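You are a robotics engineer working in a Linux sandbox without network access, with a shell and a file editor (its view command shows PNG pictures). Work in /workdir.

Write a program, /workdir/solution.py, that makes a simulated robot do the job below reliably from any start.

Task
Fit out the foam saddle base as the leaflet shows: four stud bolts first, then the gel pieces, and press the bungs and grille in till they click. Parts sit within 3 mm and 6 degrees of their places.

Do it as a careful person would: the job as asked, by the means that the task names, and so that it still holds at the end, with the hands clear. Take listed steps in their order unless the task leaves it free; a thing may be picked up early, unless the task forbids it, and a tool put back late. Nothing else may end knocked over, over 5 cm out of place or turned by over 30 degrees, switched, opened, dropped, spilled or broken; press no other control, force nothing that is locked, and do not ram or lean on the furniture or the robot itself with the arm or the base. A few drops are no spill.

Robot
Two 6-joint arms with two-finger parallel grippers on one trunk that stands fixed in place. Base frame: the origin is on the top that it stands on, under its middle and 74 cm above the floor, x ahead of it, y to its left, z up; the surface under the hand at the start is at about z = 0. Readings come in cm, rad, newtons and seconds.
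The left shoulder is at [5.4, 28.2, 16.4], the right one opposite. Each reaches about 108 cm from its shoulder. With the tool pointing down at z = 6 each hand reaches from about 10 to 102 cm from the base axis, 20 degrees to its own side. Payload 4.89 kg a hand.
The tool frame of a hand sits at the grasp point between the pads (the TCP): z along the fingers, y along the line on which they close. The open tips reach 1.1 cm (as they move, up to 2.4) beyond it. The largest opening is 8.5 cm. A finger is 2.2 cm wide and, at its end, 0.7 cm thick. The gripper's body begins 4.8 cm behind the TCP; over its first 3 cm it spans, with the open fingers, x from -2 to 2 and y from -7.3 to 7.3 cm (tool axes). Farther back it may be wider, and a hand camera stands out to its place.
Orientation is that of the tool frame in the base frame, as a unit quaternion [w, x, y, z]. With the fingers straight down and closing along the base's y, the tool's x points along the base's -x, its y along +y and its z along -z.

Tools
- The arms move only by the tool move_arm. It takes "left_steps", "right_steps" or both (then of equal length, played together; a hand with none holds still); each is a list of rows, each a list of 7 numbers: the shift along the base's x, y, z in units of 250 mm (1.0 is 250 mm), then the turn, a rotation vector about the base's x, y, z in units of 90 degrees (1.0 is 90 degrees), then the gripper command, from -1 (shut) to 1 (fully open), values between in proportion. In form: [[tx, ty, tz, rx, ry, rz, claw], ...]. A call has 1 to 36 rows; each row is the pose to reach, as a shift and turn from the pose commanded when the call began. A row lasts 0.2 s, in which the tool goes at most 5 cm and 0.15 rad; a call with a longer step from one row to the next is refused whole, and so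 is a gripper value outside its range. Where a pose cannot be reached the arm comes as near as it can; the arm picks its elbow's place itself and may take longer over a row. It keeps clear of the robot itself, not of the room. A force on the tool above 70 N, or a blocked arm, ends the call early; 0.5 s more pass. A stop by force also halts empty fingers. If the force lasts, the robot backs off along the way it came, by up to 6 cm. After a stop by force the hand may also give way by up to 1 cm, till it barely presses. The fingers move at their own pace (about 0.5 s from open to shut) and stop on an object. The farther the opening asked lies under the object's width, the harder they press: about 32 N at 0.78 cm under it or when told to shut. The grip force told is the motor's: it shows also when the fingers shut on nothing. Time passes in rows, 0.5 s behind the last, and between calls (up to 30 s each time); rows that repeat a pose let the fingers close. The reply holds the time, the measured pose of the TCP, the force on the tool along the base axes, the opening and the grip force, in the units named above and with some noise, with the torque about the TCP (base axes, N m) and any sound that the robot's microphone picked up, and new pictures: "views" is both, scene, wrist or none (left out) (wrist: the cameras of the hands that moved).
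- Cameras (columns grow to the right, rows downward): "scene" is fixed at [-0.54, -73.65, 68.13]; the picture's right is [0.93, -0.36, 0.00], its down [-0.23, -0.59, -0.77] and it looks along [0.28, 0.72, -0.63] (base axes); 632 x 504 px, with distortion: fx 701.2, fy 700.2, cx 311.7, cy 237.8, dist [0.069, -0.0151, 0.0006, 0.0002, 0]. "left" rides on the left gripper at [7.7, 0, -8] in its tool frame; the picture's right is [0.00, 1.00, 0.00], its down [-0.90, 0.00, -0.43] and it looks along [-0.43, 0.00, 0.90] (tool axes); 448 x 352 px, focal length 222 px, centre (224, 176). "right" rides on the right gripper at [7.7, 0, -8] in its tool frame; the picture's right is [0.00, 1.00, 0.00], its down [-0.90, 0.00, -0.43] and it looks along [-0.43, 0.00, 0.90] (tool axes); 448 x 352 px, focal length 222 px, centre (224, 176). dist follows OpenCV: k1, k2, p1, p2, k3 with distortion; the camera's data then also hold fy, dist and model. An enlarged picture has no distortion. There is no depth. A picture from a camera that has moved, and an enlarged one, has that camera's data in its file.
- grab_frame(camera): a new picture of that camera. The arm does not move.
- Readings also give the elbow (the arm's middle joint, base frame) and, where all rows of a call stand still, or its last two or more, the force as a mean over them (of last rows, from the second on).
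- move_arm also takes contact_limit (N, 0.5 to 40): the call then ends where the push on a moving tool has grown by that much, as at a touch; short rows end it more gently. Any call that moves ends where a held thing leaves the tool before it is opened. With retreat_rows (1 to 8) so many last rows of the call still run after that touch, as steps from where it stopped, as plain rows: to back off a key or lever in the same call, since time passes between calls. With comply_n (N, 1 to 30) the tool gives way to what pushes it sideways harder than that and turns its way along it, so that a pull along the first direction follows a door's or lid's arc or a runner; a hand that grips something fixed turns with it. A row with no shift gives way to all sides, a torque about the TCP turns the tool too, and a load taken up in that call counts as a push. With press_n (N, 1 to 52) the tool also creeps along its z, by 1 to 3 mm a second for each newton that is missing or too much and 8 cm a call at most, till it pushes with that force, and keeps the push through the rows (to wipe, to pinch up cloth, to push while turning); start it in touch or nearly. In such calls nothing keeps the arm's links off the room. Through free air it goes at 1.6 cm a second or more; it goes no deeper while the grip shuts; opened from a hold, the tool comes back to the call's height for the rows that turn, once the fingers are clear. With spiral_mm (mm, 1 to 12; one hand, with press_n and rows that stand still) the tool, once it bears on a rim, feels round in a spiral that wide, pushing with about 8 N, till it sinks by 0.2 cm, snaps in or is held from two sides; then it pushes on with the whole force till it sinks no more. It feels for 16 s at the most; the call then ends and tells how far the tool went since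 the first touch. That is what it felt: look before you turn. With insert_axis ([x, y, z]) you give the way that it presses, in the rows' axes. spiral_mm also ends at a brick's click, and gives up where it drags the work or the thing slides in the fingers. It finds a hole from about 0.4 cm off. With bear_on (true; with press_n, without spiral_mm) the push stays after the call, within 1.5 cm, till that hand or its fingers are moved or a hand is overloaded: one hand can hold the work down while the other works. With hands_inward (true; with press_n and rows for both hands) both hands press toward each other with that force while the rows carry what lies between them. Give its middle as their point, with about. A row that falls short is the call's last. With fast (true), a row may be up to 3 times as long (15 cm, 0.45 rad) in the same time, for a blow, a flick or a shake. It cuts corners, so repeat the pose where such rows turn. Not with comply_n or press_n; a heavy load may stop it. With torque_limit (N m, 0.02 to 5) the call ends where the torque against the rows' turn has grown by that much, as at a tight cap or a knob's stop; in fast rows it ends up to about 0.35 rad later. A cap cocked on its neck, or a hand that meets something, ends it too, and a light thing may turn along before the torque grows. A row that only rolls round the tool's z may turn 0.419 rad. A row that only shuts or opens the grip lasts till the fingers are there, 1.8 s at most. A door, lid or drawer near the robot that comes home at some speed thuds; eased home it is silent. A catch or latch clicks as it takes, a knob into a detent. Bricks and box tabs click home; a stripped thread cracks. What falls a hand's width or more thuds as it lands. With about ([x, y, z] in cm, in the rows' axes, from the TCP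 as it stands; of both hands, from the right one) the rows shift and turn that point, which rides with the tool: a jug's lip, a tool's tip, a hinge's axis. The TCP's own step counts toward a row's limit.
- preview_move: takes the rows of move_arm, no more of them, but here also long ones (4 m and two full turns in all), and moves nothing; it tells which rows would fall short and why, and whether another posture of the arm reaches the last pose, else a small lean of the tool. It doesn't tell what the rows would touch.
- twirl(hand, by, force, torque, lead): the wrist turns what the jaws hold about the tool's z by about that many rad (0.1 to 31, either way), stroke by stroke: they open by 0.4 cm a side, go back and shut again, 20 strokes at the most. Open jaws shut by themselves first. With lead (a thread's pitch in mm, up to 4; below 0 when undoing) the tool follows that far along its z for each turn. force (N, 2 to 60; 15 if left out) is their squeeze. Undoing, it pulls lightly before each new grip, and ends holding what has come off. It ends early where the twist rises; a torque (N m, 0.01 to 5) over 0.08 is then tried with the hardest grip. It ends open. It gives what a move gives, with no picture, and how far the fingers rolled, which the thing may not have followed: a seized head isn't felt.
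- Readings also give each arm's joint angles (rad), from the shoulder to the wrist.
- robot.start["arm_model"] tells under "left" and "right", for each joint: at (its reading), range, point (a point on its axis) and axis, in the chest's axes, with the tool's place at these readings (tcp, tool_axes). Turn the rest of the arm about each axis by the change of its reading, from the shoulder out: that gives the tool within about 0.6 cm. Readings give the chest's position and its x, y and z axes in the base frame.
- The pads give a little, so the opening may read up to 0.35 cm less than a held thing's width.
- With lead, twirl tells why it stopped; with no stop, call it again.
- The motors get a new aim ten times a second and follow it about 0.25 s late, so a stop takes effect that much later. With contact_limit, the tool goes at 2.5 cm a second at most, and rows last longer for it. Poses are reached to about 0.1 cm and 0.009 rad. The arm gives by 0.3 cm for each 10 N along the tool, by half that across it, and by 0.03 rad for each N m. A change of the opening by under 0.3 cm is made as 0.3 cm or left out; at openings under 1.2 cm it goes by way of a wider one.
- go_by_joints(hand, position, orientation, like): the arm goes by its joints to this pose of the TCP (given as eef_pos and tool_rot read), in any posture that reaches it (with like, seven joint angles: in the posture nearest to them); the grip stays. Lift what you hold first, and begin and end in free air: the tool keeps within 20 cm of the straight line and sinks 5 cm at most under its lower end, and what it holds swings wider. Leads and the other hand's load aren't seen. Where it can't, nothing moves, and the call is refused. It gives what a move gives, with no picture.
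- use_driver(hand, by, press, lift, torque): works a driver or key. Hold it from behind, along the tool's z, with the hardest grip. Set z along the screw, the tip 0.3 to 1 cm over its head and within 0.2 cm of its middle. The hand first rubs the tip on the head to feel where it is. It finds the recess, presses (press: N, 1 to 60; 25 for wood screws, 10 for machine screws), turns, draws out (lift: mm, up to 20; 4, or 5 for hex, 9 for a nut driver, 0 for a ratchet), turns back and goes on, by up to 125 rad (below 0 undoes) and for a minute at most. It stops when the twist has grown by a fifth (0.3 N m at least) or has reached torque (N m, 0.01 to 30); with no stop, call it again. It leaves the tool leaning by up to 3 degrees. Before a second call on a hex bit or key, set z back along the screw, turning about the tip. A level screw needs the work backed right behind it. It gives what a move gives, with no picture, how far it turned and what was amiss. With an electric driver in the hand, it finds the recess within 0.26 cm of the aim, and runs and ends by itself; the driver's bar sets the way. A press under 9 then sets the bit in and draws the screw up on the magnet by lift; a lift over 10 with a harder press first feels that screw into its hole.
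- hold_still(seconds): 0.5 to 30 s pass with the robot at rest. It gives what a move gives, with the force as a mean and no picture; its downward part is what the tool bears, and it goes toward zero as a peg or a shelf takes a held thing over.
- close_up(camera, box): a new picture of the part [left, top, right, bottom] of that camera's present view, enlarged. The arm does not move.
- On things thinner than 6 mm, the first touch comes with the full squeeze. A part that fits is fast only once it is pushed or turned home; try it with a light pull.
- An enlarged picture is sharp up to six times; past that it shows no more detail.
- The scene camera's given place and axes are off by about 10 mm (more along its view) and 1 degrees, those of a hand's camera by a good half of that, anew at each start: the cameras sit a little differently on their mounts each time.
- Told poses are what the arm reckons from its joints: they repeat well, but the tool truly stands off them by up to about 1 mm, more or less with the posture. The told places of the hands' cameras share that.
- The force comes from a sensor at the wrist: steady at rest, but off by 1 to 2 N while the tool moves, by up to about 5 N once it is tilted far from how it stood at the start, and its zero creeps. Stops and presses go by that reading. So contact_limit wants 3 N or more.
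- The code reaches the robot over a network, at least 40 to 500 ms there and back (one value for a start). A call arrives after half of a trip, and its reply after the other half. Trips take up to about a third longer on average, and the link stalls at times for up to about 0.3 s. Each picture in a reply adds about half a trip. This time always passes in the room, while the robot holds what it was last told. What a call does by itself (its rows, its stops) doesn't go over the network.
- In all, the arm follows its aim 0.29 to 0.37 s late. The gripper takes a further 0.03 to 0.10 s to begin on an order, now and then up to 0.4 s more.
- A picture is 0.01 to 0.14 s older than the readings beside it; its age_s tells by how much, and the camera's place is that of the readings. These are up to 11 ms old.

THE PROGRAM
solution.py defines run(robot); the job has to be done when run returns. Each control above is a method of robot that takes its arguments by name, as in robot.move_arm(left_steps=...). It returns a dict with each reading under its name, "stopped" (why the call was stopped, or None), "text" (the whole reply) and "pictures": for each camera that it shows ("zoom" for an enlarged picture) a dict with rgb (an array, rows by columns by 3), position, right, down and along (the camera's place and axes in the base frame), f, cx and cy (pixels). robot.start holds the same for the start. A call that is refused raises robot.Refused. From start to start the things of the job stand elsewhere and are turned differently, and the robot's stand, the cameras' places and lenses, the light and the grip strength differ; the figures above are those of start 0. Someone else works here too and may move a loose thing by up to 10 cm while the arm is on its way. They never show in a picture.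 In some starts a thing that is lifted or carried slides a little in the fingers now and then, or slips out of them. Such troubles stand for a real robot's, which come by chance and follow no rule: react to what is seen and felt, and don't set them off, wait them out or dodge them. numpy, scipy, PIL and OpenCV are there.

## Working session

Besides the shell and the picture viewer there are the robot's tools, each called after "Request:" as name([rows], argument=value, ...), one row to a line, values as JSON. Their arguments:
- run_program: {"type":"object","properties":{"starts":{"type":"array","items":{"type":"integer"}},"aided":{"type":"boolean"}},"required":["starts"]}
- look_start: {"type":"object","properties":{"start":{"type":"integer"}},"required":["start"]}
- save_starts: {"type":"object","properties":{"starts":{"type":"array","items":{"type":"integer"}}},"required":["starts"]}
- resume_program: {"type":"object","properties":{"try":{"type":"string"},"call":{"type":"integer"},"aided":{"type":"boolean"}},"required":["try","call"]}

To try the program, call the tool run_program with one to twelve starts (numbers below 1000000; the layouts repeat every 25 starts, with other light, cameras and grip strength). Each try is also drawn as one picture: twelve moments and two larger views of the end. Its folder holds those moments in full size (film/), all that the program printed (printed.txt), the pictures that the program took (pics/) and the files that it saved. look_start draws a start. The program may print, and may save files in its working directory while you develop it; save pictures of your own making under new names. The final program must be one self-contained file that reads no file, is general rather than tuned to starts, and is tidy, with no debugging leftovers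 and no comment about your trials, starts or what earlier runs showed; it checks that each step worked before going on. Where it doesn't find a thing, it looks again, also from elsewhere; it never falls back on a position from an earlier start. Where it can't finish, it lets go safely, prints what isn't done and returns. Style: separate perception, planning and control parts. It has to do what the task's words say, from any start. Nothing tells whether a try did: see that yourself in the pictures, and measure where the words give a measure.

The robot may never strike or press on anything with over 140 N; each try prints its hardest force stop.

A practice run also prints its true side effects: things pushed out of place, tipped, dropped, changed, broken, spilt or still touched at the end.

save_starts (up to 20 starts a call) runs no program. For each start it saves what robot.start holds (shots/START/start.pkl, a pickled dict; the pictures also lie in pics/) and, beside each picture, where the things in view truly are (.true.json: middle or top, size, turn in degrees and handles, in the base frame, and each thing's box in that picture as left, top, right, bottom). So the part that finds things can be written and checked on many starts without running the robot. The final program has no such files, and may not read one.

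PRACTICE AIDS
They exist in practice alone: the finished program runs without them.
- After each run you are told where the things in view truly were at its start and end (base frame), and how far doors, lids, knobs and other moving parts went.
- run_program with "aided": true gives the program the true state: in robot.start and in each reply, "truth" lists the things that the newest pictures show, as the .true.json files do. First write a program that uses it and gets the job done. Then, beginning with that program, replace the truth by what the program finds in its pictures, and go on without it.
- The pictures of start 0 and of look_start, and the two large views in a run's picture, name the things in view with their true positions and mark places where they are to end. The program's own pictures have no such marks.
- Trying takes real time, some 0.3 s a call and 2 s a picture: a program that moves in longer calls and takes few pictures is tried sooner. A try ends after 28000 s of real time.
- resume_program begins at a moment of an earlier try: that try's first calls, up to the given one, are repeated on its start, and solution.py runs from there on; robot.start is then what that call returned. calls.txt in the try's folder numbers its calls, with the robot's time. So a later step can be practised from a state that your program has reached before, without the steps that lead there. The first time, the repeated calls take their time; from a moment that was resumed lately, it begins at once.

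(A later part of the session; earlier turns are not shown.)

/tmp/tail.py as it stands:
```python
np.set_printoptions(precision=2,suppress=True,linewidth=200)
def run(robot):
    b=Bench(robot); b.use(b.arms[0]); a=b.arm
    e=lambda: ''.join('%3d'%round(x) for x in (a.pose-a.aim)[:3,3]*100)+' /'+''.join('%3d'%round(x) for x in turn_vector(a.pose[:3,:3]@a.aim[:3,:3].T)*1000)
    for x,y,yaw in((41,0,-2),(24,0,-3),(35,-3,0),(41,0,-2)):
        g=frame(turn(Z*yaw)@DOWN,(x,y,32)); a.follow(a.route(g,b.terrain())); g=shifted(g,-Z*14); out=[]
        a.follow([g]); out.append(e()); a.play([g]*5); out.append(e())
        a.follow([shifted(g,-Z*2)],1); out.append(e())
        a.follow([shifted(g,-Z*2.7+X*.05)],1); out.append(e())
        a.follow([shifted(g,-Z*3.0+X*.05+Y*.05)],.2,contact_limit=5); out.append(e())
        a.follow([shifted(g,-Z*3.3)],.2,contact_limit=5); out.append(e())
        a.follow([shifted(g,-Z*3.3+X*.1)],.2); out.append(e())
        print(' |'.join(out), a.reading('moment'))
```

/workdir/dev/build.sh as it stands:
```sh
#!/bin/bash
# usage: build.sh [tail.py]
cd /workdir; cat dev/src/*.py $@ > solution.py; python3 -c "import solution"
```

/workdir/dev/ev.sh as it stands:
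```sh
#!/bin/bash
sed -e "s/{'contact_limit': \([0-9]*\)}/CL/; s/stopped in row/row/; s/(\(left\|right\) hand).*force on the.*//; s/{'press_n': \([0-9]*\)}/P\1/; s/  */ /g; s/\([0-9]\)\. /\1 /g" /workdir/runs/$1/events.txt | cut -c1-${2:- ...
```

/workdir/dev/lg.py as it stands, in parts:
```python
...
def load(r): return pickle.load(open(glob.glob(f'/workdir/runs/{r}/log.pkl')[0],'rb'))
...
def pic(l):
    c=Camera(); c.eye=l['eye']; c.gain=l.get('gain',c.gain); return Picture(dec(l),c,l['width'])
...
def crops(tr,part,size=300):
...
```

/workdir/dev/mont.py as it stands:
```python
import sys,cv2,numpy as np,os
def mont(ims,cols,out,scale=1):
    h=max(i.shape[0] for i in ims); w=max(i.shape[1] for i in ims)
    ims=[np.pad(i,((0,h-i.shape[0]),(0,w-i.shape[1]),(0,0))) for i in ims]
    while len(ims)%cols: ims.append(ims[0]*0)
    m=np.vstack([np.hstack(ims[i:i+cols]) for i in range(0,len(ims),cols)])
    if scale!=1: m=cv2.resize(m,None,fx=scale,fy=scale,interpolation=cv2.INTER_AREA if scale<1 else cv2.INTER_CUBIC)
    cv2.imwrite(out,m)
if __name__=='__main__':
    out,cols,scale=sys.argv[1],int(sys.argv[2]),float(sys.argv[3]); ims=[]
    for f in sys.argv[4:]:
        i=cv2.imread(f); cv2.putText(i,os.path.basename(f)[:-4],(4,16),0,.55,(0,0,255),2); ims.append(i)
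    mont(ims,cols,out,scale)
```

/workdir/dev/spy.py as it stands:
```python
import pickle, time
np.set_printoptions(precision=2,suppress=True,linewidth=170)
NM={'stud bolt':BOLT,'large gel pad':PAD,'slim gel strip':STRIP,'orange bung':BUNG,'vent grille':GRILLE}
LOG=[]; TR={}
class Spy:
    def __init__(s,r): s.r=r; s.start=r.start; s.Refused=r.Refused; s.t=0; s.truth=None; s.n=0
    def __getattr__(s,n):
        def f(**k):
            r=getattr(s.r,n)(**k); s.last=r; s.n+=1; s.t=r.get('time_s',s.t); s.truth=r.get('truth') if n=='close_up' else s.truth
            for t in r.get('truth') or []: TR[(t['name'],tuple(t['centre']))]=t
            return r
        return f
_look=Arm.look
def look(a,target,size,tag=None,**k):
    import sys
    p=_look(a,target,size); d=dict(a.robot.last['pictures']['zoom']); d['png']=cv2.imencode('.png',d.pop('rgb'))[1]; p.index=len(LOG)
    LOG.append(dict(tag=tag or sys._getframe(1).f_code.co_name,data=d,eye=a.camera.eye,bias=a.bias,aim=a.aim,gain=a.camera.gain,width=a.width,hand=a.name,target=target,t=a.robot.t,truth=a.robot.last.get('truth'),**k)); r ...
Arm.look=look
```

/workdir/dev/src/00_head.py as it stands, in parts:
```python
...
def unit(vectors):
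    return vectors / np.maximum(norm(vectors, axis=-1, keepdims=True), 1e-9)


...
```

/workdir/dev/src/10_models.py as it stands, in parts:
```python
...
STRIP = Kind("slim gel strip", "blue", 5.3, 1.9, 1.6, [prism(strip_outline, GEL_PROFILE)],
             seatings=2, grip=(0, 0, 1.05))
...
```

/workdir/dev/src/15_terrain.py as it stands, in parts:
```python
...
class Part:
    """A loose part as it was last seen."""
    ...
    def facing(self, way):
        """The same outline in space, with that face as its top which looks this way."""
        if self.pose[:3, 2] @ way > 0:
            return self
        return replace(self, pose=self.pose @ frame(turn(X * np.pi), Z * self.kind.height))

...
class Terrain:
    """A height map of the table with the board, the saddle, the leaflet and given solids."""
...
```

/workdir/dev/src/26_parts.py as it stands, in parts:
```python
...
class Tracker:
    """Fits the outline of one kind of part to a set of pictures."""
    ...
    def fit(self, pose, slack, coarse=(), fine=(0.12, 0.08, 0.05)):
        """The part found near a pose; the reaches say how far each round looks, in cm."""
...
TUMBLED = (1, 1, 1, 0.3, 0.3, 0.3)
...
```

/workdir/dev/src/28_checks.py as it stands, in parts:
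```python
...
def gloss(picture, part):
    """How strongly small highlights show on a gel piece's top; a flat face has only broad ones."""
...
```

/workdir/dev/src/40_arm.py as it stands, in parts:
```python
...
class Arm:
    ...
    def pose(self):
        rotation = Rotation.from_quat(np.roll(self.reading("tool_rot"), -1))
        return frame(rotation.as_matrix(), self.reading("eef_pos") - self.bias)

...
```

View /workdir/runs/034_start206/film.png

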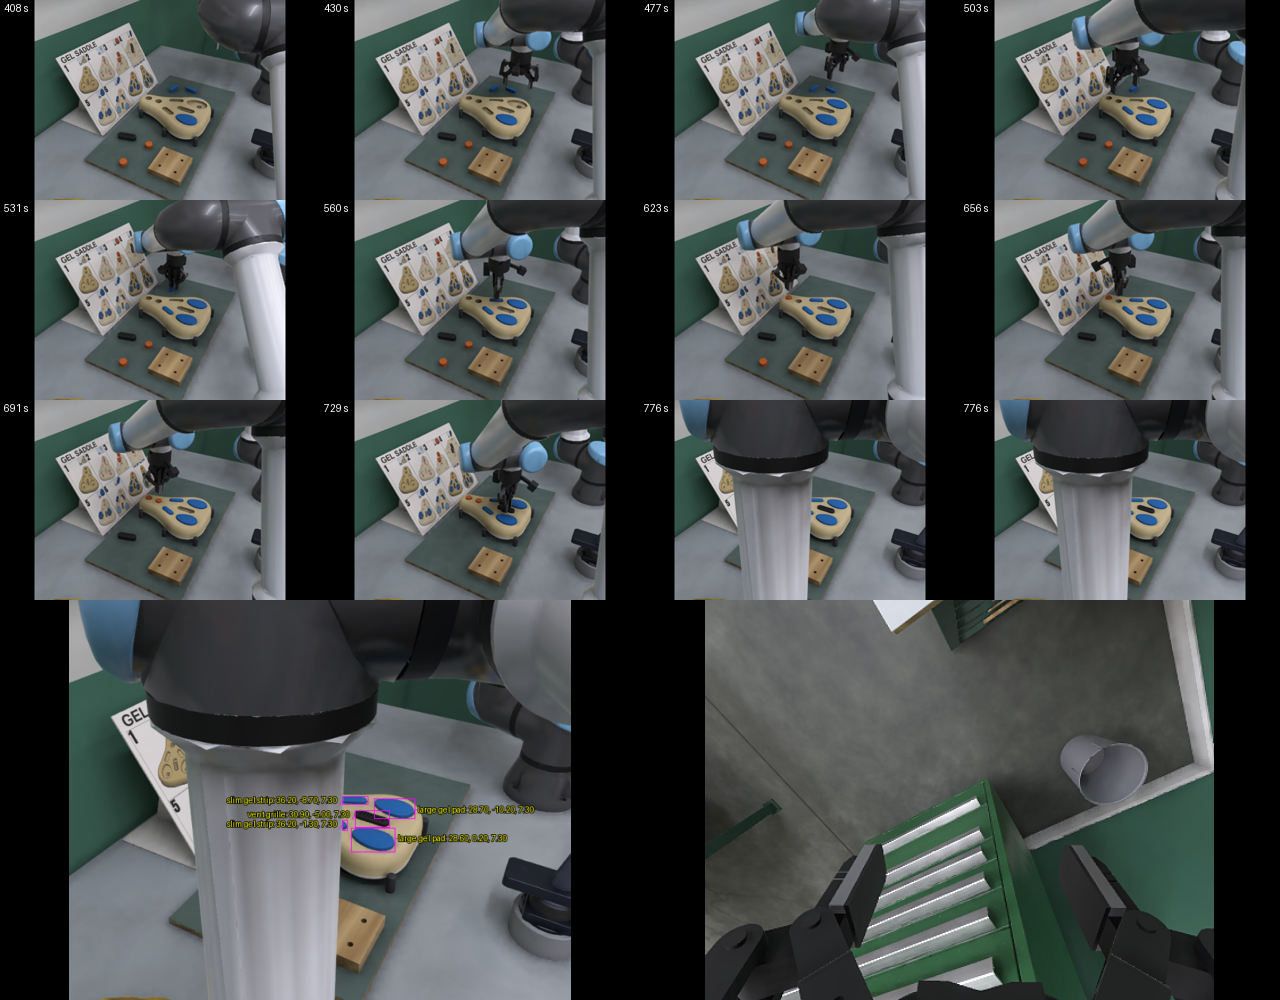

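```bash
cd /workdir; dev/ev.sh 034_start206 130 | grep -v -- '-- call' | (head -8; echo ...; tail -28); ls runs/034_start206/film
```

```text
 408.9 -1 == right large gel pad
 429.6 1 examine left [ 31.8 -19.6 2 ] tilt 1 q0.78 err[0.04 0.12 0.02] tilt0
 437.6 2 pick w7.59 lean0 cost1.50 
 443.3 3 held q0.88 [ 0.01 -0.01 0.01] [-0.4 0.2 -0.2] err[0.01 0.21 0.03] tilt0
 455.6 5 seated True err[-0.06 0.1 0 ] tilt0
 465.4 5 play CL dz0.51 z10.48 [ 2 -2 2.] row 20 
 467.8 5 == left slim gel strip
 476.6 7 examine left [ 37 -26.9 2 ] tilt 1 q0.81 err[0.02 0.14 0 ] tilt0
...
00_408s.png
01_430s.png
02_477s.png
03_503s.png
04_531s.png
05_560s.png
06_623s.png
07_656s.png
08_691s.png
09_729s.png
10_776s.png
11_776s.png
```

```bash
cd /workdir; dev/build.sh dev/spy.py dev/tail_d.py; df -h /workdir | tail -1
```

```text
/dev/vda        252G  5.4G   76G   7% /
```

Request:
run_program(starts=[200,1012,1013,1014,1015,1016,1017,1018,1019,1020,1021,1022], aided=true)

```text
start 200: the program ran to its end; ended at 700 s after 427 calls; force stops 0; side effects: none; picture: runs/035_start200/film.png
truly, at the start (base frame, cm): stud bolt middle [24.2, 14.9, 3.6], turned -42.0 degrees; stud bolt middle [14.9, 23.8, 2.4], turned -122.0 degrees; stud bolt middle [29.0, 19.0, 3.6], turned -90.0 degrees; stud bolt middle [29.0, 24.0, 3.6], turned -90.0 degrees; large gel pad middle [20.2, -18.3, 2.0], turned 19.0 degrees; large gel pad middle [33.0, -33.8, 1.4], turned -41.0 degrees; slim gel strip middle [44.8, -14.9, 2.0], turned 158.0 degrees; slim gel strip middle [36.8, -24.6, 2.0], turned 178.0 degrees; orange bung middle [36.5, 17.0, 2.0], turned -90.0 degrees; orange bung middle [34.1, 21.5, 2.0], turned -148.0 degrees; vent grille middle [45.0, 17.0, 2.0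], turned -75.0 degrees; gel leaflet middle [63.0, 0.0, 13.3], turned -90.0 degrees; foam saddle base middle [36.2, 0.0, 5.2], turned -90.0 degrees; yellow cloth middle [37.6, 48.2, 1.8], its own corners [[26.0, 44.4, 0.1], [35.1, 47.7, 0.1], [49.4, 57.6, 0.1], [38.7, 43.6, 5.5]], 21% lying open; gel work board middle [35.5, 0.0, 2.3], turned -90.0 degrees
truly, at the end (base frame, cm): large gel pad middle [28.7, -5.2, 7.3], turned -90.0 degrees; large gel pad middle [28.6, 5.2, 7.3], turned -90.0 degrees; slim gel strip middle [36.3, 3.7, 7.3], turned 64.0 degrees; slim gel strip middle [36.3, -3.7, 7.3], turned 115.0 degrees; orange bung middle [46.1, 0.0, 7.3], turned -21.0 degrees; orange bung middle [41.9, 0.0, 7.3], turned -35.0 degrees; vent grille middle [31.0, 0.0, 7.3], turned -89.0 degrees
All parts are fitted.
tilts [0, 0, 0, 0, 0, 0, 0] clicks 3
t 700 cpu 55 pics 99 previews [12, 98]

start 1012: the program ran to its end; ended at 740 s after 426 calls; force stops 0; side effects: none; picture: runs/035_start1012/film.png
truly, at the start (base frame, cm): stud bolt middle [24.0, 29.0, 3.6], turned -90.0 degrees; stud bolt middle [20.1, 35.2, 3.6], turned 17.0 degrees; stud bolt middle [29.0, 29.0, 3.6], turned -90.0 degrees; stud bolt middle [29.0, 34.0, 3.6], turned -90.0 degrees; large gel pad middle [18.7, -6.3, 1.8], turned 129.0 degrees; large gel pad middle [29.6, -20.1, 2.0], turned 97.0 degrees; slim gel strip middle [46.0, -8.9, 2.0], turned -89.0 degrees; slim gel strip middle [38.9, -19.7, 2.0], turned 47.0 degrees; orange bung middle [36.5, 27.0, 2.0], turned -90.0 degrees; orange bung middle [43.2, 37.2, 2.0], turned 157.0 degrees; vent grille middle [45.0, 27.0, 2.0], turned -75.0 degrees; gel leaflet middle [63.0, 10.0, 13.3], turned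 -90.0 degrees; foam saddle base middle [36.2, 10.0, 5.2], turned -90.0 degrees; yellow cloth middle [37.6, 58.2, 1.8], its own corners [[26.0, 54.4, 0.1], [35.1, 57.7, 0.1], [49.4, 67.7, 0.1], [38.6, 53.6, 5.5]], 21% lying open; gel work board middle [35.5, 10.0, 2.3], turned -90.0 degrees
truly, at the end (base frame, cm): large gel pad middle [28.6, 15.1, 7.3], turned -90.0 degrees; large gel pad middle [28.7, 4.8, 7.3], turned -90.0 degrees; slim gel strip middle [36.3, 6.3, 7.3], turned -65.0 degrees; slim gel strip middle [36.3, 13.7, 7.3], turned 64.0 degrees; orange bung middle [46.1, 10.0, 7.3], turned -10.0 degrees; orange bung middle [41.9, 10.0, 7.3], turned -140.0 degrees; vent grille middle [31.0, 9.9, 7.3], turned -90.0 degrees
All parts are fitted.
tilts [0, 0, 0, 0, 0, 0, 0] clicks 3
t 740 cpu 63 pics 99 previews [6, 98]

start 1013: the program ran to its end; ended at 894 s after 494 calls; force stops 0; side effects: none; picture: runs/035_start1013/film.png
truly, at the start (base frame, cm): stud bolt middle [24.0, 19.0, 3.6], turned -90.0 degrees; stud bolt middle [19.2, 23.5, 1.4], turned -95.0 degrees; stud bolt middle [29.0, 19.0, 3.6], turned -90.0 degrees; stud bolt middle [29.0, 24.0, 3.6], turned -90.0 degrees; large gel pad middle [25.5, -17.0, 2.0], turned -70.0 degrees; large gel pad middle [29.3, -31.7, 1.8], turned -78.0 degrees; slim gel strip middle [42.1, -16.2, 2.0], turned -156.0 degrees; slim gel strip middle [37.0, -22.0, 2.0], turned -102.0 degrees; orange bung middle [36.5, 17.0, 2.0], turned -90.0 degrees; orange bung middle [47.8, 27.5, 2.0], turned 97.0 degrees; vent grille middle [40.9, 18.5, 2.0], turned -173.0 degrees; gel leaflet middle [63.3, 11.4, 13.3], turned -91.0 degrees; foam saddle base middle [36.2, 0.0, 5.2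], turned -90.0 degrees; yellow cloth middle [37.6, 48.2, 1.8], its own corners [[26.0, 44.4, 0.1], [35.1, 47.7, 0.1], [49.4, 57.6, 0.1], [38.7, 43.6, 5.5]], 21% lying open
truly, at the end (base frame, cm): large gel pad middle [28.7, 5.2, 7.3], turned -90.0 degrees; large gel pad middle [28.6, -5.2, 7.3], turned -90.0 degrees; slim gel strip middle [36.3, 3.7, 7.3], turned -116.0 degrees; slim gel strip middle [36.2, -3.7, 7.3], turned -64.0 degrees; orange bung middle [46.1, 0.0, 7.3], turned 165.0 degrees; orange bung middle [41.9, 0.0, 7.3], turned -31.0 degrees; vent grille middle [31.0, 0.0, 7.3], turned -90.0 degrees
left large gel pad: the part is no longer where it was; looking again
All parts are fitted.
tilts [0, 0, 0, 0, 0, 0, 0] clicks 3
t 894 cpu 179 pics 116 previews [12, 116]

start 1014: the program ran to its end; ended at 709 s after 432 calls; force stops 0; side effects: none; picture: runs/035_start1014/film.png
truly, at the start (base frame, cm): stud bolt middle [24.7, 18.8, 3.6], turned -62.0 degrees; stud bolt middle [29.0, 24.0, 3.6], turned -90.0 degrees; stud bolt middle [29.0, 29.0, 3.6], turned -90.0 degrees; large gel pad middle [17.1, -11.8, 1.5], turned -154.0 degrees; large gel pad middle [26.6, -25.5, 2.0], turned 4.0 degrees; slim gel strip middle [47.7, -14.5, 2.0], turned -19.0 degrees; slim gel strip middle [36.4, -18.6, 2.0], turned -172.0 degrees; orange bung middle [41.4, 22.4, 2.0], turned 139.0 degrees; orange bung middle [42.0, 34.2, 2.0], turned 55.0 degrees; vent grille middle [47.7, 21.5, 2.0], turned -96.0 degrees; yellow cloth middle [37.6, 53.2, 1.8], its own corners [[26.0, 49.4, 0.1], [35.1, 52.7, 0.1], [49.4, 62.6, 0.1], [38.7, 48.6, 5.5]], 21% lying open; gel leaflet middle [63.1, 8.1, 13.3], turned -90.0 degrees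; foam saddle base middle [36.2, 5.0, 5.2], turned -90.0 degrees; gel work board middle [35.5, 5.0, 2.3], turned -90.0 degrees
truly, at the end (base frame, cm): large gel pad middle [28.6, -0.2, 7.3], turned -91.0 degrees; large gel pad middle [28.8, 10.2, 7.3], turned -91.0 degrees; slim gel strip middle [36.3, 1.3, 7.3], turned 116.0 degrees; slim gel strip middle [36.4, 8.7, 7.3], turned -117.0 degrees; orange bung middle [46.1, 4.9, 7.3], turned 28.0 degrees; orange bung middle [41.9, 4.9, 7.3], turned -82.0 degrees; vent grille middle [31.0, 5.0, 7.3], turned -90.0 degrees
All parts are fitted.
tilts [0, 0, 0, 0, 0, 0, 0] clicks 3
t 709 cpu 55 pics 99 previews [9, 99]

start 1015: the program ran to its end; ended at 875 s after 477 calls; force stops 0; side effects: none; picture: runs/035_start1015/film.png
truly, at the start (base frame, cm): stud bolt middle [24.0, 19.0, 3.6], turned -90.0 degrees; stud bolt middle [15.1, 25.3, 2.4], turned -21.0 degrees; stud bolt middle [29.0, 19.0, 3.6], turned -90.0 degrees; stud bolt middle [29.0, 24.0, 3.6], turned -90.0 degrees; large gel pad middle [14.4, -16.9, 0.8], turned 82.0 degrees; large gel pad middle [28.1, -26.8, 2.0], turned 78.0 degrees; slim gel strip middle [46.8, -18.2, 2.0], turned 54.0 degrees; slim gel strip middle [37.0, -22.0, 2.0], turned -102.0 degrees; orange bung middle [38.8, 16.9, 2.0], turned 167.0 degrees; orange bung middle [34.5, 23.0, 2.0], turned -3.0 degrees; vent grille middle [45.0, 17.0, 2.0], turned -75.0 degrees; gel leaflet middle [63.9, -3.7, 13.3], turned -90.0 degrees; foam saddle base middle [36.2, 0.0, 5.2], turned -90.0 degrees; gel work board middle [35.5, 0.0, 2.3], turned -90.0 degrees; yellow cloth middle [37.6, 48.2, 1.8], its own corners [[26.0, 44.4, 0.1], [35.1, 47.7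, 0.1], [49.4, 57.7, 0.1], [38.6, 43.6, 5.5]], 21% lying open
truly, at the end (base frame, cm): stud bolt middle [41.9, 0.0, 4.0], turned -10.0 degrees; stud bolt middle [27.7, -5.3, 4.0], turned -124.0 degrees; large gel pad middle [28.7, -5.2, 7.3], turned -90.0 degrees; large gel pad middle [28.7, 5.3, 7.3], turned -90.0 degrees; slim gel strip middle [36.2, -3.7, 7.3], turned 116.0 degrees; slim gel strip middle [36.3, 3.7, 7.3], turned -115.0 degrees; orange bung middle [46.1, 0.0, 7.3], turned -108.0 degrees; orange bung middle [41.9, 0.0, 7.3], turned -107.0 degrees; vent grille middle [31.0, 0.0, 7.3], turned -90.0 degrees
rear bung: the part slipped out of the fingers; looking again
rear bung: the part is no longer where it was; looking again
All parts are fitted.
tilts [0, 0, 0, 0, 0, 0, 0, 0, 0] clicks 3
t 874 cpu 75 pics 111 previews [12, 112]

start 1016: the program ran to its end; ended at 773 s after 454 calls; force stops 0; side effects: none; picture: runs/035_start1016/film.png
truly, at the start (base frame, cm): stud bolt middle [24.0, 19.0, 3.6], turned -90.0 degrees; stud bolt middle [16.6, 21.5, 2.4], turned 34.0 degrees; stud bolt middle [29.0, 19.0, 3.6], turned -90.0 degrees; stud bolt middle [29.0, 24.0, 3.6], turned -90.0 degrees; large gel pad middle [21.9, -17.0, 2.0], turned 7.0 degrees; slim gel strip middle [46.4, -14.7, 2.0], turned 135.0 degrees; slim gel strip middle [37.0, -22.0, 2.0], turned -102.0 degrees; orange bung middle [36.5, 17.0, 2.0], turned -90.0 degrees; orange bung middle [33.6, 21.7, 2.0], turned -65.0 degrees; vent grille middle [47.5, 13.7, 2.0], turned -97.0 degrees; gel leaflet middle [63.0, 1.5, 13.3], turned -90.0 degrees; yellow cloth middle [37.6, 48.2, 1.8], its own corners [[26.0, 44.4, 0.1], [35.1, 47.7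, 0.1], [49.4, 57.6, 0.1], [38.7, 43.6, 5.5]], 21% lying open; foam saddle base middle [36.2, 0.0, 5.2], turned -90.0 degrees; gel work board middle [35.5, 0.0, 2.3], turned -90.0 degrees
truly, at the end (base frame, cm): large gel pad middle [28.7, 5.2, 7.3], turned -89.0 degrees; large gel pad middle [28.8, -5.2, 7.3], turned -90.0 degrees; slim gel strip middle [36.3, -3.7, 7.3], turned 115.0 degrees; slim gel strip middle [36.3, 3.7, 7.3], turned -116.0 degrees; orange bung middle [46.1, 0.0, 7.3], turned 159.0 degrees; vent grille middle [31.0, 0.0, 7.3], turned -91.0 degrees
right large gel pad: the part is no longer where it was; looking again
All parts are fitted.
tilts [0, 0, 0, 0, 0, 0] clicks 3
t 772 cpu 76 pics 105 previews [12, 105]

start 1017: the program ran to its end; ended at 788 s after 474 calls; force stops 0; side effects: none; picture: runs/035_start1017/film.png
truly, at the start (base frame, cm): stud bolt middle [20.1, 21.4, 3.6], turned -33.0 degrees; stud bolt middle [29.3, 15.5, 3.6], turned 164.0 degrees; stud bolt middle [29.0, 24.0, 3.6], turned -90.0 degrees; large gel pad middle [16.7, -9.3, 1.4], turned -56.0 degrees; large gel pad middle [25.6, -30.3, 2.0], turned -29.0 degrees; slim gel strip middle [38.0, -16.6, 2.0], turned -170.0 degrees; slim gel strip middle [37.0, -33.6, 1.0], turned -70.0 degrees; orange bung middle [36.5, 17.0, 2.0], turned -90.0 degrees; orange bung middle [38.7, 23.8, 2.0], turned -161.0 degrees; vent grille middle [45.0, 17.0, 2.0], turned -75.0 degrees; gel leaflet middle [63.0, 0.0, 13.3], turned -90.0 degrees; yellow cloth middle [37.6, 48.2, 1.8], its own corners [[26.0, 44.4, 0.1], [35.1, 47.7, 0.1], [49.4, 57.6, 0.1], [38.7, 43.6, 5.5]], 21% lying open; foam saddle base middle [36.2, 0.0, 5.2],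 turned -90.0 degrees; gel work board middle [35.5, 0.0, 2.3], turned -90.0 degrees
truly, at the end (base frame, cm): large gel pad middle [28.7, -5.2, 7.3], turned -91.0 degrees; large gel pad middle [28.7, 5.2, 7.3], turned -90.0 degrees; slim gel strip middle [36.3, 3.7, 7.3], turned -116.0 degrees; slim gel strip middle [36.3, -3.7, 7.3], turned -64.0 degrees; orange bung middle [41.9, 0.0, 7.3], turned 176.0 degrees; orange bung middle [46.1, 0.0, 7.3], turned 93.0 degrees; vent grille middle [31.0, 0.0, 7.3], turned -90.0 degrees
All parts are fitted.
tilts [0, 0, 0, 180, 0, 0, 0] clicks 3
t 788 cpu 76 pics 110 previews [12, 110]

start 1018: the program ran to its end; ended at 867 s after 488 calls; force stops 0; side effects: none; picture: runs/035_start1018/film.png
truly, at the start (base frame, cm): stud bolt middle [19.0, 14.0, 3.6], turned -90.0 degrees; stud bolt middle [16.2, 20.5, 3.6], turned -26.0 degrees; stud bolt middle [24.0, 14.0, 3.6], turned -90.0 degrees; stud bolt middle [24.0, 19.0, 3.6], turned -90.0 degrees; large gel pad middle [23.8, -23.6, 2.0], turned -169.0 degrees; large gel pad middle [10.2, -29.2, 0.8], turned -169.0 degrees; slim gel strip middle [35.3, -20.1, 2.0], turned 151.0 degrees; slim gel strip middle [31.0, -37.8, 1.5], turned -17.0 degrees; orange bung middle [31.5, 12.0, 2.0], turned -90.0 degrees; orange bung middle [34.1, 22.2, 2.0], turned -65.0 degrees; vent grille middle [44.0, 10.4, 2.0], turned -160.0 degrees; gel leaflet middle [58.0, 1.2, 13.3], turned -90.0 degrees; yellow cloth middle [32.6, 43.2, 1.8], its own corners [[21.0, 39.4, 0.1], [30.1, 42.7, 0.1], [44.4, 52.6, 0.1], [33.7, 38.6, 5.5]], 21% lying open
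truly, at the end (base frame, cm): large gel pad middle [23.7, 0.2, 7.3], turned -91.0 degrees; large gel pad middle [23.7, -10.2, 7.3], turned -91.0 degrees; slim gel strip middle [31.4, -1.3, 7.3], turned -117.0 degrees; slim gel strip middle [31.3, -8.8, 7.3], turned 115.0 degrees; orange bung middle [41.1, -5.2, 7.3], turned 166.0 degrees; orange bung middle [36.9, -5.1, 7.3], turned 163.0 degrees; vent grille middle [26.0, -5.0, 7.3], turned -91.0 degrees
right slim gel strip: the left hand cannot get at the seat; looking again
All parts are fitted.
tilts [0, 0, 0, 0, 0, 0, 0] clicks 3
t 866 cpu 67 pics 110 previews [15, 107]

start 1019: the program ran to its end; ended at 909 s after 525 calls; force stops 0; side effects: none; picture: runs/035_start1019/film.png
truly, at the start (base frame, cm): stud bolt middle [17.6, 15.0, 2.4], turned 68.0 degrees; stud bolt middle [16.8, 25.8, 2.4], turned 46.0 degrees; stud bolt middle [29.0, 19.0, 3.6], turned -90.0 degrees; stud bolt middle [29.0, 24.0, 3.6], turned -90.0 degrees; large gel pad middle [16.7, -11.9, 1.5], turned -69.0 degrees; large gel pad middle [22.3, -28.1, 2.0], turned -154.0 degrees; slim gel strip middle [40.9, -14.7, 2.0], turned 3.0 degrees; slim gel strip middle [37.9, -28.0, 2.0], turned 125.0 degrees; orange bung middle [38.4, 14.0, 2.0], turned -66.0 degrees; orange bung middle [39.0, 24.5, 2.0], turned -36.0 degrees; vent grille middle [47.2, 15.7, 2.0], turned 43.0 degrees; gel leaflet middle [63.1, -0.4, 13.3], turned -89.0 degrees; yellow cloth middle [37.6, 48.2, 1.8], its own corners [[26.0, 44.4, 0.1], [35.1, 47.7, 0.1], [49.4, 57.6, 0.1], [38.7, 43.6, 5.5]], 21% lying open; foam saddle base middle [36.2, 0.0, 5.2], turned -90.0 degrees; gel work board middle [35.5, 0.0, 2.3], turned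 -90.0 degrees
truly, at the end (base frame, cm): large gel pad middle [28.7, -5.2, 7.3], turned -90.0 degrees; large gel pad middle [28.8, 5.2, 7.3], turned -91.0 degrees; slim gel strip middle [36.4, 3.7, 7.3], turned 64.0 degrees; slim gel strip middle [36.3, -3.7, 7.3], turned -64.0 degrees; orange bung middle [42.0, -0.1, 7.3], turned 152.0 degrees; orange bung middle [46.2, -0.1, 7.3], turned -159.0 degrees; vent grille middle [31.1, 0.0, 7.3], turned 89.0 degrees
left large gel pad: the part slipped out of the fingers; looking again
right slim gel strip: the part slipped out of the fingers; looking again
All parts are fitted.
tilts [0, 0, 0, 0, 0, 0, 0] clicks 3
t 909 cpu 78 pics 123 previews [12, 123]

start 1020: the program ran to its end; ended at 799 s after 452 calls; force stops 0; side effects: none; picture: runs/035_start1020/film.png
truly, at the start (base frame, cm): stud bolt middle [24.0, 19.0, 3.6], turned -90.0 degrees; stud bolt middle [24.0, 24.0, 3.6], turned -90.0 degrees; stud bolt middle [30.2, 14.2, 3.6], turned -97.0 degrees; stud bolt middle [29.0, 24.0, 3.6], turned -90.0 degrees; large gel pad middle [14.3, -11.1, 0.8], turned -165.0 degrees; large gel pad middle [20.5, -29.2, 2.0], turned 36.0 degrees; slim gel strip middle [38.3, -18.2, 2.0], turned 31.0 degrees; slim gel strip middle [38.3, -25.8, 2.0], turned 42.0 degrees; orange bung middle [36.5, 17.0, 2.0], turned -90.0 degrees; orange bung middle [39.7, 22.1, 2.0], turned -4.0 degrees; vent grille middle [45.6, 15.4, 2.0], turned 63.0 degrees; gel leaflet middle [63.0, 1.1, 13.3], turned -91.0 degrees; foam saddle base middle [36.2, 0.0, 5.2], turned -90.0 degrees; gel work board middle [35.5, 0.0, 2.3], turned -90.0 degrees; yellow cloth middle [37.6, 48.2, 1.8], its own corners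 [[26.0, 44.4, 0.1], [35.1, 47.7, 0.1], [49.4, 57.6, 0.1], [38.7, 43.6, 5.5]], 21% lying open
truly, at the end (base frame, cm): large gel pad middle [28.8, 5.2, 7.3], turned -90.0 degrees; large gel pad middle [28.7, -5.2, 7.3], turned -90.0 degrees; slim gel strip middle [36.4, -3.7, 7.3], turned 116.0 degrees; slim gel strip middle [36.3, 3.7, 7.3], turned 64.0 degrees; orange bung middle [41.9, -0.1, 7.3], turned 173.0 degrees; orange bung middle [46.1, -0.1, 7.3], turned -116.0 degrees; vent grille middle [31.0, 0.0, 7.3], turned 90.0 degrees
right large gel pad: the part is no longer where it was; looking again
All parts are fitted.
tilts [0, 0, 0, 0, 0, 0, 0] clicks 3
t 798 cpu 71 pics 105 previews [12, 105]

start 1021: the program ran to its end; ended at 4652 s after 2337 calls; force stops 0; side effects: none; picture: runs/035_start1021/film.png
truly, at the start (base frame, cm): stud bolt middle [24.0, 19.0, 3.6], turned -90.0 degrees; stud bolt middle [16.7, 21.9, 2.4], turned 60.0 degrees; stud bolt middle [29.0, 19.0, 3.6], turned -90.0 degrees; stud bolt middle [29.0, 24.0, 3.6], turned -90.0 degrees; large gel pad middle [15.4, -6.9, 0.8], turned 66.0 degrees; large gel pad middle [21.8, -30.8, 2.0], turned -50.0 degrees; slim gel strip middle [41.9, -14.3, 2.0], turned -102.0 degrees; slim gel strip middle [38.5, -26.7, 2.0], turned 36.0 degrees; orange bung middle [36.5, 17.0, 2.0], turned -90.0 degrees; orange bung middle [42.7, 27.9, 2.0], turned 59.0 degrees; vent grille middle [41.4, 15.7, 2.0], turned -172.0 degrees; gel leaflet middle [63.4, -1.6, 13.3], turned -89.0 degrees; yellow cloth middle [37.6, 48.2, 1.8], its own corners [[26.0, 44.4, 0.1], [35.1, 47.7, 0.1], [49.4, 57.6, 0.1], [38.7, 43.6, 5.5]], 21% lying open; foam saddle base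 middle [36.2, 0.0, 5.2], turned -90.0 degrees; gel work board middle [35.5, 0.0, 2.3], turned -90.0 degrees
truly, at the end (base frame, cm): stud bolt middle [46.1, 0.0, 4.0], turned -24.0 degrees; stud bolt middle [41.9, 0.0, 4.0], turned 122.0 degrees; stud bolt middle [27.7, -5.2, 4.0], turned -113.0 degrees; large gel pad middle [28.1, -22.0, 2.0], turned 90.0 degrees; large gel pad middle [28.8, 5.2, 7.3], turned -90.0 degrees; slim gel strip middle [41.9, -14.3, 2.0], turned -102.0 degrees; slim gel strip middle [38.5, -26.7, 2.0], turned 36.0 degrees; orange bung middle [36.5, 17.0, 2.0], turned -90.0 degrees; orange bung middle [42.7, 27.9, 2.0], turned 59.0 degrees; vent grille middle [41.4, 15.7, 2.0], turned -172.0 degrees
left large gel pad: the part does not go in; looking again
left large gel pad: the part does not go in; looking again
left large gel pad: the part does not go in; looking again
left large gel pad: the part does not go in; looking again
left large gel pad: the part does not go in; looking again
left large gel pad: the part does not go in; looking again
left large gel pad: the part does not go in; looking again
left large gel pad: the part does not go in; looking again
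left large gel pad: the part does not go in; looking again
left large gel pad: the part does not go in; looking again
left large gel pad: the part does not go in; looking again
left large gel pad: the part does not go in; looking again
left large gel pad: the part does not go in; looking again
left large gel pad: the part does not go in; looking again
left large gel pad: the part does not go in; looking again
left large gel pad: the part does not go in; looking again
left large gel pad: the part does not go in; looking again
left large gel pad: the part does not go in; looking again
left large gel pad: the part does not go in; looking again
Stopped: the left large gel pad could not be fitted.  Not done: left large gel pad, right large gel pad, left slim gel strip, right slim gel strip, front bung, rear bung, vent grille, final check.
t 4651 cpu 314 pics 397 previews [24, 280]

start 1022: the program ran to its end; ended at 735 s after 428 calls; force stops 0; side effects: none; picture: runs/035_start1022/film.png
truly, at the start (base frame, cm): stud bolt middle [24.6, 20.2, 3.6], turned 117.0 degrees; stud bolt middle [29.0, 24.0, 3.6], turned -90.0 degrees; stud bolt middle [29.0, 29.0, 3.6], turned -90.0 degrees; large gel pad middle [15.4, -13.2, 0.8], turned 132.0 degrees; slim gel strip middle [41.2, -13.0, 2.0], turned -86.0 degrees; slim gel strip middle [37.2, -21.8, 2.0], turned 151.0 degrees; orange bung middle [38.5, 21.2, 2.0], turned -122.0 degrees; orange bung middle [34.4, 30.8, 2.0], turned -161.0 degrees; vent grille middle [45.0, 22.0, 2.0], turned -75.0 degrees; gel leaflet middle [63.2, 3.9, 13.3], turned -91.0 degrees; foam saddle base middle [36.2, 5.0, 5.2], turned -90.0 degrees; gel work board middle [35.5, 5.0, 2.3], turned -90.0 degrees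; yellow cloth middle [37.6, 53.2, 1.8], its own corners [[26.0, 49.4, 0.1], [35.1, 52.7, 0.1], [49.4, 62.6, 0.1], [38.7, 48.6, 5.5]], 21% lying open
truly, at the end (base frame, cm): large gel pad middle [28.8, 10.2, 7.3], turned -90.0 degrees; large gel pad middle [28.8, -0.3, 7.3], turned -90.0 degrees; slim gel strip middle [36.3, 1.3, 7.3], turned -64.0 degrees; slim gel strip middle [36.3, 8.7, 7.3], turned 64.0 degrees; orange bung middle [46.2, 5.1, 7.3], turned -35.0 degrees; orange bung middle [42.0, 5.1, 7.3], turned -62.0 degrees; vent grille middle [31.1, 5.0, 7.3], turned -90.0 degrees
All parts are fitted.
tilts [0, 0, 0, 0, 0, 0, 0] clicks 3
t 734 cpu 56 pics 99 previews [9, 98]
```

```bash
cd /workdir; dev/ev.sh 035_start1017 150 | sed -n '/== left slim/,/== front bung/p'; dev/ev.sh 035_start1021 170 | sed -n '/== left large/,$p' | head -50
```

```text
 428.8 59 == left slim gel strip
 428.8 59 -- call 253
 436.3 61 examine left [ 38.1 -16.6 2 ] tilt 3 q0.78 err[ 0.09 -0 0.01] tilt0
 444.1 62 pick w1.91 lean2 cost0.00 
 450.2 63 held q0.88 [-0.04 0.03 -0.01] [ 1.4 -0.4 0.3] err[ 0.18 0.07 -0.02] tilt2
 461.5 65 seated True err[0.07 0.05 0 ] tilt0
 468.4 65 play CL dz0.52 z10.49 [ 0 -1 1.] row 20 
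 470.7 65 == right slim gel strip
 470.7 65 -- call 280
 489.2 69 examine left [ 37.1 -33.5 1.1] tilt 90 q0.75 err[0.07 0.06 0.08] tilt90
 504.1 70 pick w5.28 lean19 cost8.94 TURN
 506.6 71 held q0.89 [0.07 0.03 0.11] [ 0.3 6 -0 ] err[ 0.1 0.1 -0.02] tilt90
 520.0 71 set down [ 39.9 -19 2.5] 30
 530.4 74 stock [('trip', 40, -19, 2, 45, 0.73)]
 530.4 74 -- call 314
 548.0 78 examine left [ 39.9 -19 2.2] tilt 47 q0.86 err[0.11 0.09 0.02] tilt135
 556.9 79 pick w5.28 lean34 cost3.37 
 563.7 80 held q0.86 [ 0.16 0.03 -0.22] [ -0.4 -11.6 0.3] err[0.06 0.14 0.28] tilt170
 576.5 82 seated True err[ 0.07 0.01 -0 ] tilt180
 585.8 82 play CL dz0.56 z10.52 [-1 -1 1.] row 20 
 588.1 82 == front bung
 354.5 47 == left large gel pad
 354.5 47 -- call 192
 385.8 49 examine left [ 21.8 -30.9 2 ] tilt 0 q0.81 err[-0.01 -0.08 -0.05] tilt0
 395.0 50 pick w5.00 lean0 cost0.04 
 402.4 51 held q0.88 [-0.02 -0.01 -0.01] [-0 -0.2 0.1] err[-0.02 -0.06 -0.02] tilt1
 416.7 53 seated True err[-0.02 -0.08 0 ] tilt0
 429.7 53 play CL dz0.26 z10.23 [0 0 0.] row 21 
 439.9 53 play CL dz0.28 z10.25 [0 0 0.] row 21 
 450.2 53 play CL dz0.27 z10.24 [0 0 2.] row 21 
 460.2 53 play CL dz0.28 z10.25 [ 1 -0 1.] row 21 
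 470.3 53 play CL dz0.27 z10.24 [0 0 1.] row 21 
 480.4 53 play CL dz0.31 z10.28 [ 1 -0 1.] row 21 
 495.3 56 stock [(' pad', 29, 5, 8, 14, 0.69)]
 495.3 56 -- call 254
 510.4 58 examine left [15.4 -7 0.7] tilt 1 q0.79 err[-0.02 -0.08 -0.05] tilt0
 524.8 59 pick w5.00 lean11 cost0.46 
 535.8 60 held q0.79 [ 0 -0 -0.01] [-0.5 -0.2 0.3] err[-0.05 -0.13 -0.08] tilt11
 541.3 61 play CL dz1.02 z10.80 [0 1 2.] row 4 
 545.5 61 play CL dz0.99 z10.77 [1 1 2.] row 6 
 548.0 62 held q0.81 [ 0.01 -0 -0.02] [-0.6 -0.6 0.2] err[ 0.03 -0.12 -0.07] tilt12
 553.5 63 play CL dz1.00 z10.79 [1 1 2.] row 4 
 557.5 63 play CL dz1.00 z10.79 [0 1 1.] row 6 
 561.4 63 play CL dz1.02 z10.81 [-0 0 1.] row 5 
 565.6 63 play CL dz1.01 z10.80 [0 1 0.] row 6 
 569.6 63 play CL dz1.02 z10.81 [1 1 1.] row 5 
 573.7 63 play CL dz1.01 z10.80 [0 0 1.] row 6 
 577.9 63 play CL dz1.01 z10.80 [0 1 1.] row 6 
 580.4 64 held q0.78 [ 0.01 -0 -0.03] [-0.7 -0.8 0.3] err[ 0.06 -0.09 -0 ] tilt12
 585.9 65 play CL dz1.00 z10.80 [0 1 2.] row 4 
 589.8 65 play CL dz0.99 z10.79 [0 1 1.] row 5 
 593.9 65 play CL dz0.99 z10.79 [1 1 1.] row 6 
 598.0 65 play CL dz1.00 z10.80 [ 0 -0 1.] row 6 
 601.9 65 play CL dz1.00 z10.80 [1 0 0.] row 5 
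 605.9 65 play CL dz0.99 z10.79 [0 0 1.] row 5 
 610.0 65 play CL dz1.00 z10.80 [1 1 1.] row 5 
 613.9 65 play CL dz0.99 z10.79 [0 0 0.] row 5 
 617.9 65 play CL dz1.00 z10.80 [0 1 1.] row 5 
 620.4 66 held q0.77 [ 0.01 -0 -0.03] [-0.4 -1 0.3] err[ 0.02 -0.02 -0.03] tilt13
 626.0 67 play CL dz0.98 z10.77 [ 1 -0 1.] row 4 
 630.0 67 play CL dz0.99 z10.78 [0 1 1.] row 5 
 634.0 67 play CL dz0.99 z10.78 [0 1 0.] row 5 
 638.1 67 play CL dz0.98 z10.77 [ 0 -0 0.] row 6 
 642.1 67 play CL dz1.01 z10.80 [1 0 2.] row 5 
 646.2 67 play CL dz0.98 z10.77 [0 1 1.] row 6 
 650.3 67 play CL dz0.99 z10.78 [1 1 1.] row 6 
 654.3 67 play CL dz0.97 z10.76 [1 0 1.] row 6 
 658.3 67 play CL dz0.98 z10.77 [0 1 1.] row 5 
 662.3 67 play CL dz0.98 z10.77 [1 1 1.] row 5 
 662.3 67 !! insert the part does not go in
 662.3 68 held q0.69 [-0.08 -0.03 -0.01] [-1.6 -0 -0.3] err[-0.1 -0.03 -0.03] tilt0
```

```bash
cd /workdir/dev; cat > t23.py <<'E'
from lg import *
L=load('035_start1017'); ims=[]
for idx in ([66,67,68,69],[75,76,77,78]):
    e=L[idx[-1]]; sad=e['saddle']; Te=Terrain(sad,sad); P=[pic(L[i]) for i in idx]
    part=Part(STRIP,e['found'][0][0]); tr=Tracker(STRIP,P,Te)
    for w in (1,-1):
        q=part.facing(w*part.pose[:3,2])
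        f=tr.fit(q.pose,TUMBLED,(),(.12,.08,.05,.05))
        print(idx,'top',f.pose[:3,2],'q%.3f'%f.quality,'gloss',np.array([gloss(p,f) for p in P]),'facing cam',np.array([unit(p.pose[:3,3]-f.middle)@f.pose[:3,2] for p in P]))
    ims+=crops(tr,part,320)
cv2.imwrite('/workdir/view/s1017.png',np.vstack([np.hstack(ims[i:i+4]) for i in (0,4)]))
E
python3 t23.py; cd ..; for r in runs/03[25]_start*; do echo $r $(grep -A1 'seated True' $r/events.txt | grep "contact_limit': 8" | sed 's/.*dz\([-0-9.]*\).*/\1/' | head -4) '|' $(grep "contact_limit': 30" $r/events.txt | sed 's/.*dz\([-0-9.]*\).*/\1/' | head -6); done
```

```text
[66, 67, 68, 69] top [ 0.336 -0.942 -0.002] q0.745 gloss [0.04  0.032 0.016 0.013] facing cam [-0.226 -0.088  0.205  0.039]
[66, 67, 68, 69] top [-0.339  0.94  -0.03 ] q0.617 gloss [0.013 0.006 0.045 0.04 ] facing cam [ 0.194  0.06  -0.239 -0.067]
[75, 76, 77, 78] top [ 0.722 -0.007 -0.691] q0.881 gloss [0.019 0.056 0.014 0.059] facing cam [-0.761 -0.962 -0.613 -0.894]
[75, 76, 77, 78] top [-0.629 -0.     0.777] q0.653 gloss [0.002 0.004 0.002 0.011] facing cam [0.833 0.989 0.704 0.931]
runs/032_start200 |
runs/032_start201 0.48 0.50 0.50 0.49 | 2.04 2.02 2.02 2.04 2.08
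runs/032_start202 0.51 0.47 0.46 0.45 | 2.12 2.00 2.04 2.03 2.02
runs/032_start203 0.53 0.54 0.50 0.52 | 2.03 2.05 1.97 2.06 2.10
runs/032_start204 0.54 0.48 0.46 0.48 | 2.01 2.02 2.07 1.96 2.01
runs/032_start205 0.51 0.48 0.52 0.50 | 2.03 2.07 2.09 2.06 2.02
runs/032_start206 0.52 |
runs/032_start207 0.47 0.51 0.52 0.52 | 2.02 2.02 2.00 2.06 2.06
runs/032_start208 0.53 0.48 0.52 0.52 | 1.98 2.05 2.05 2.04 2.07
runs/032_start209 0.50 0.51 0.48 0.48 | 2.01 2.05 2.00 2.04 2.04
runs/032_start210 0.50 0.54 0.54 0.55 | 2.04 2.04 1.97 2.07 2.04
runs/032_start211 0.53 0.54 0.54 0.54 | 2.06 2.07 2.08 2.06 2.09
runs/035_start1012 0.55 0.54 0.56 0.60 | 2.14 2.09 2.10 2.09 2.10
runs/035_start1013 0.42 0.42 0.40 0.41 | 2.08 1.94 2.09 1.96 2.01
runs/035_start1014 0.47 0.43 0.44 0.48 | 1.99 2.00 2.00 2.00 2.03
runs/035_start1015 0.50 0.48 0.47 0.49 | 1.98 2.02 2.03 2.00 2.04
runs/035_start1016 0.51 0.49 0.44 0.47 | 2.08 2.01 2.07 2.02 2.00
runs/035_start1017 0.59 0.55 0.52 0.56 | 2.09 2.13 2.13 2.09 2.10
runs/035_start1018 0.55 0.52 0.57 0.54 | 2.12 2.08 2.06 2.09 2.09
runs/035_start1019 0.51 0.53 0.51 0.50 | 2.07 2.10 2.09 2.05 2.08
runs/035_start1020 0.51 0.48 0.47 0.48 | 2.02 2.02 2.03 2.02 2.03
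runs/035_start1021 0.26 |
runs/035_start1022 0.48 0.50 0.52 0.52 | 2.02 2.06 2.07 2.02 2.05
runs/035_start200 0.46 0.49 0.45 0.48 | 2.04 2.03 2.08 2.06 2.07
```

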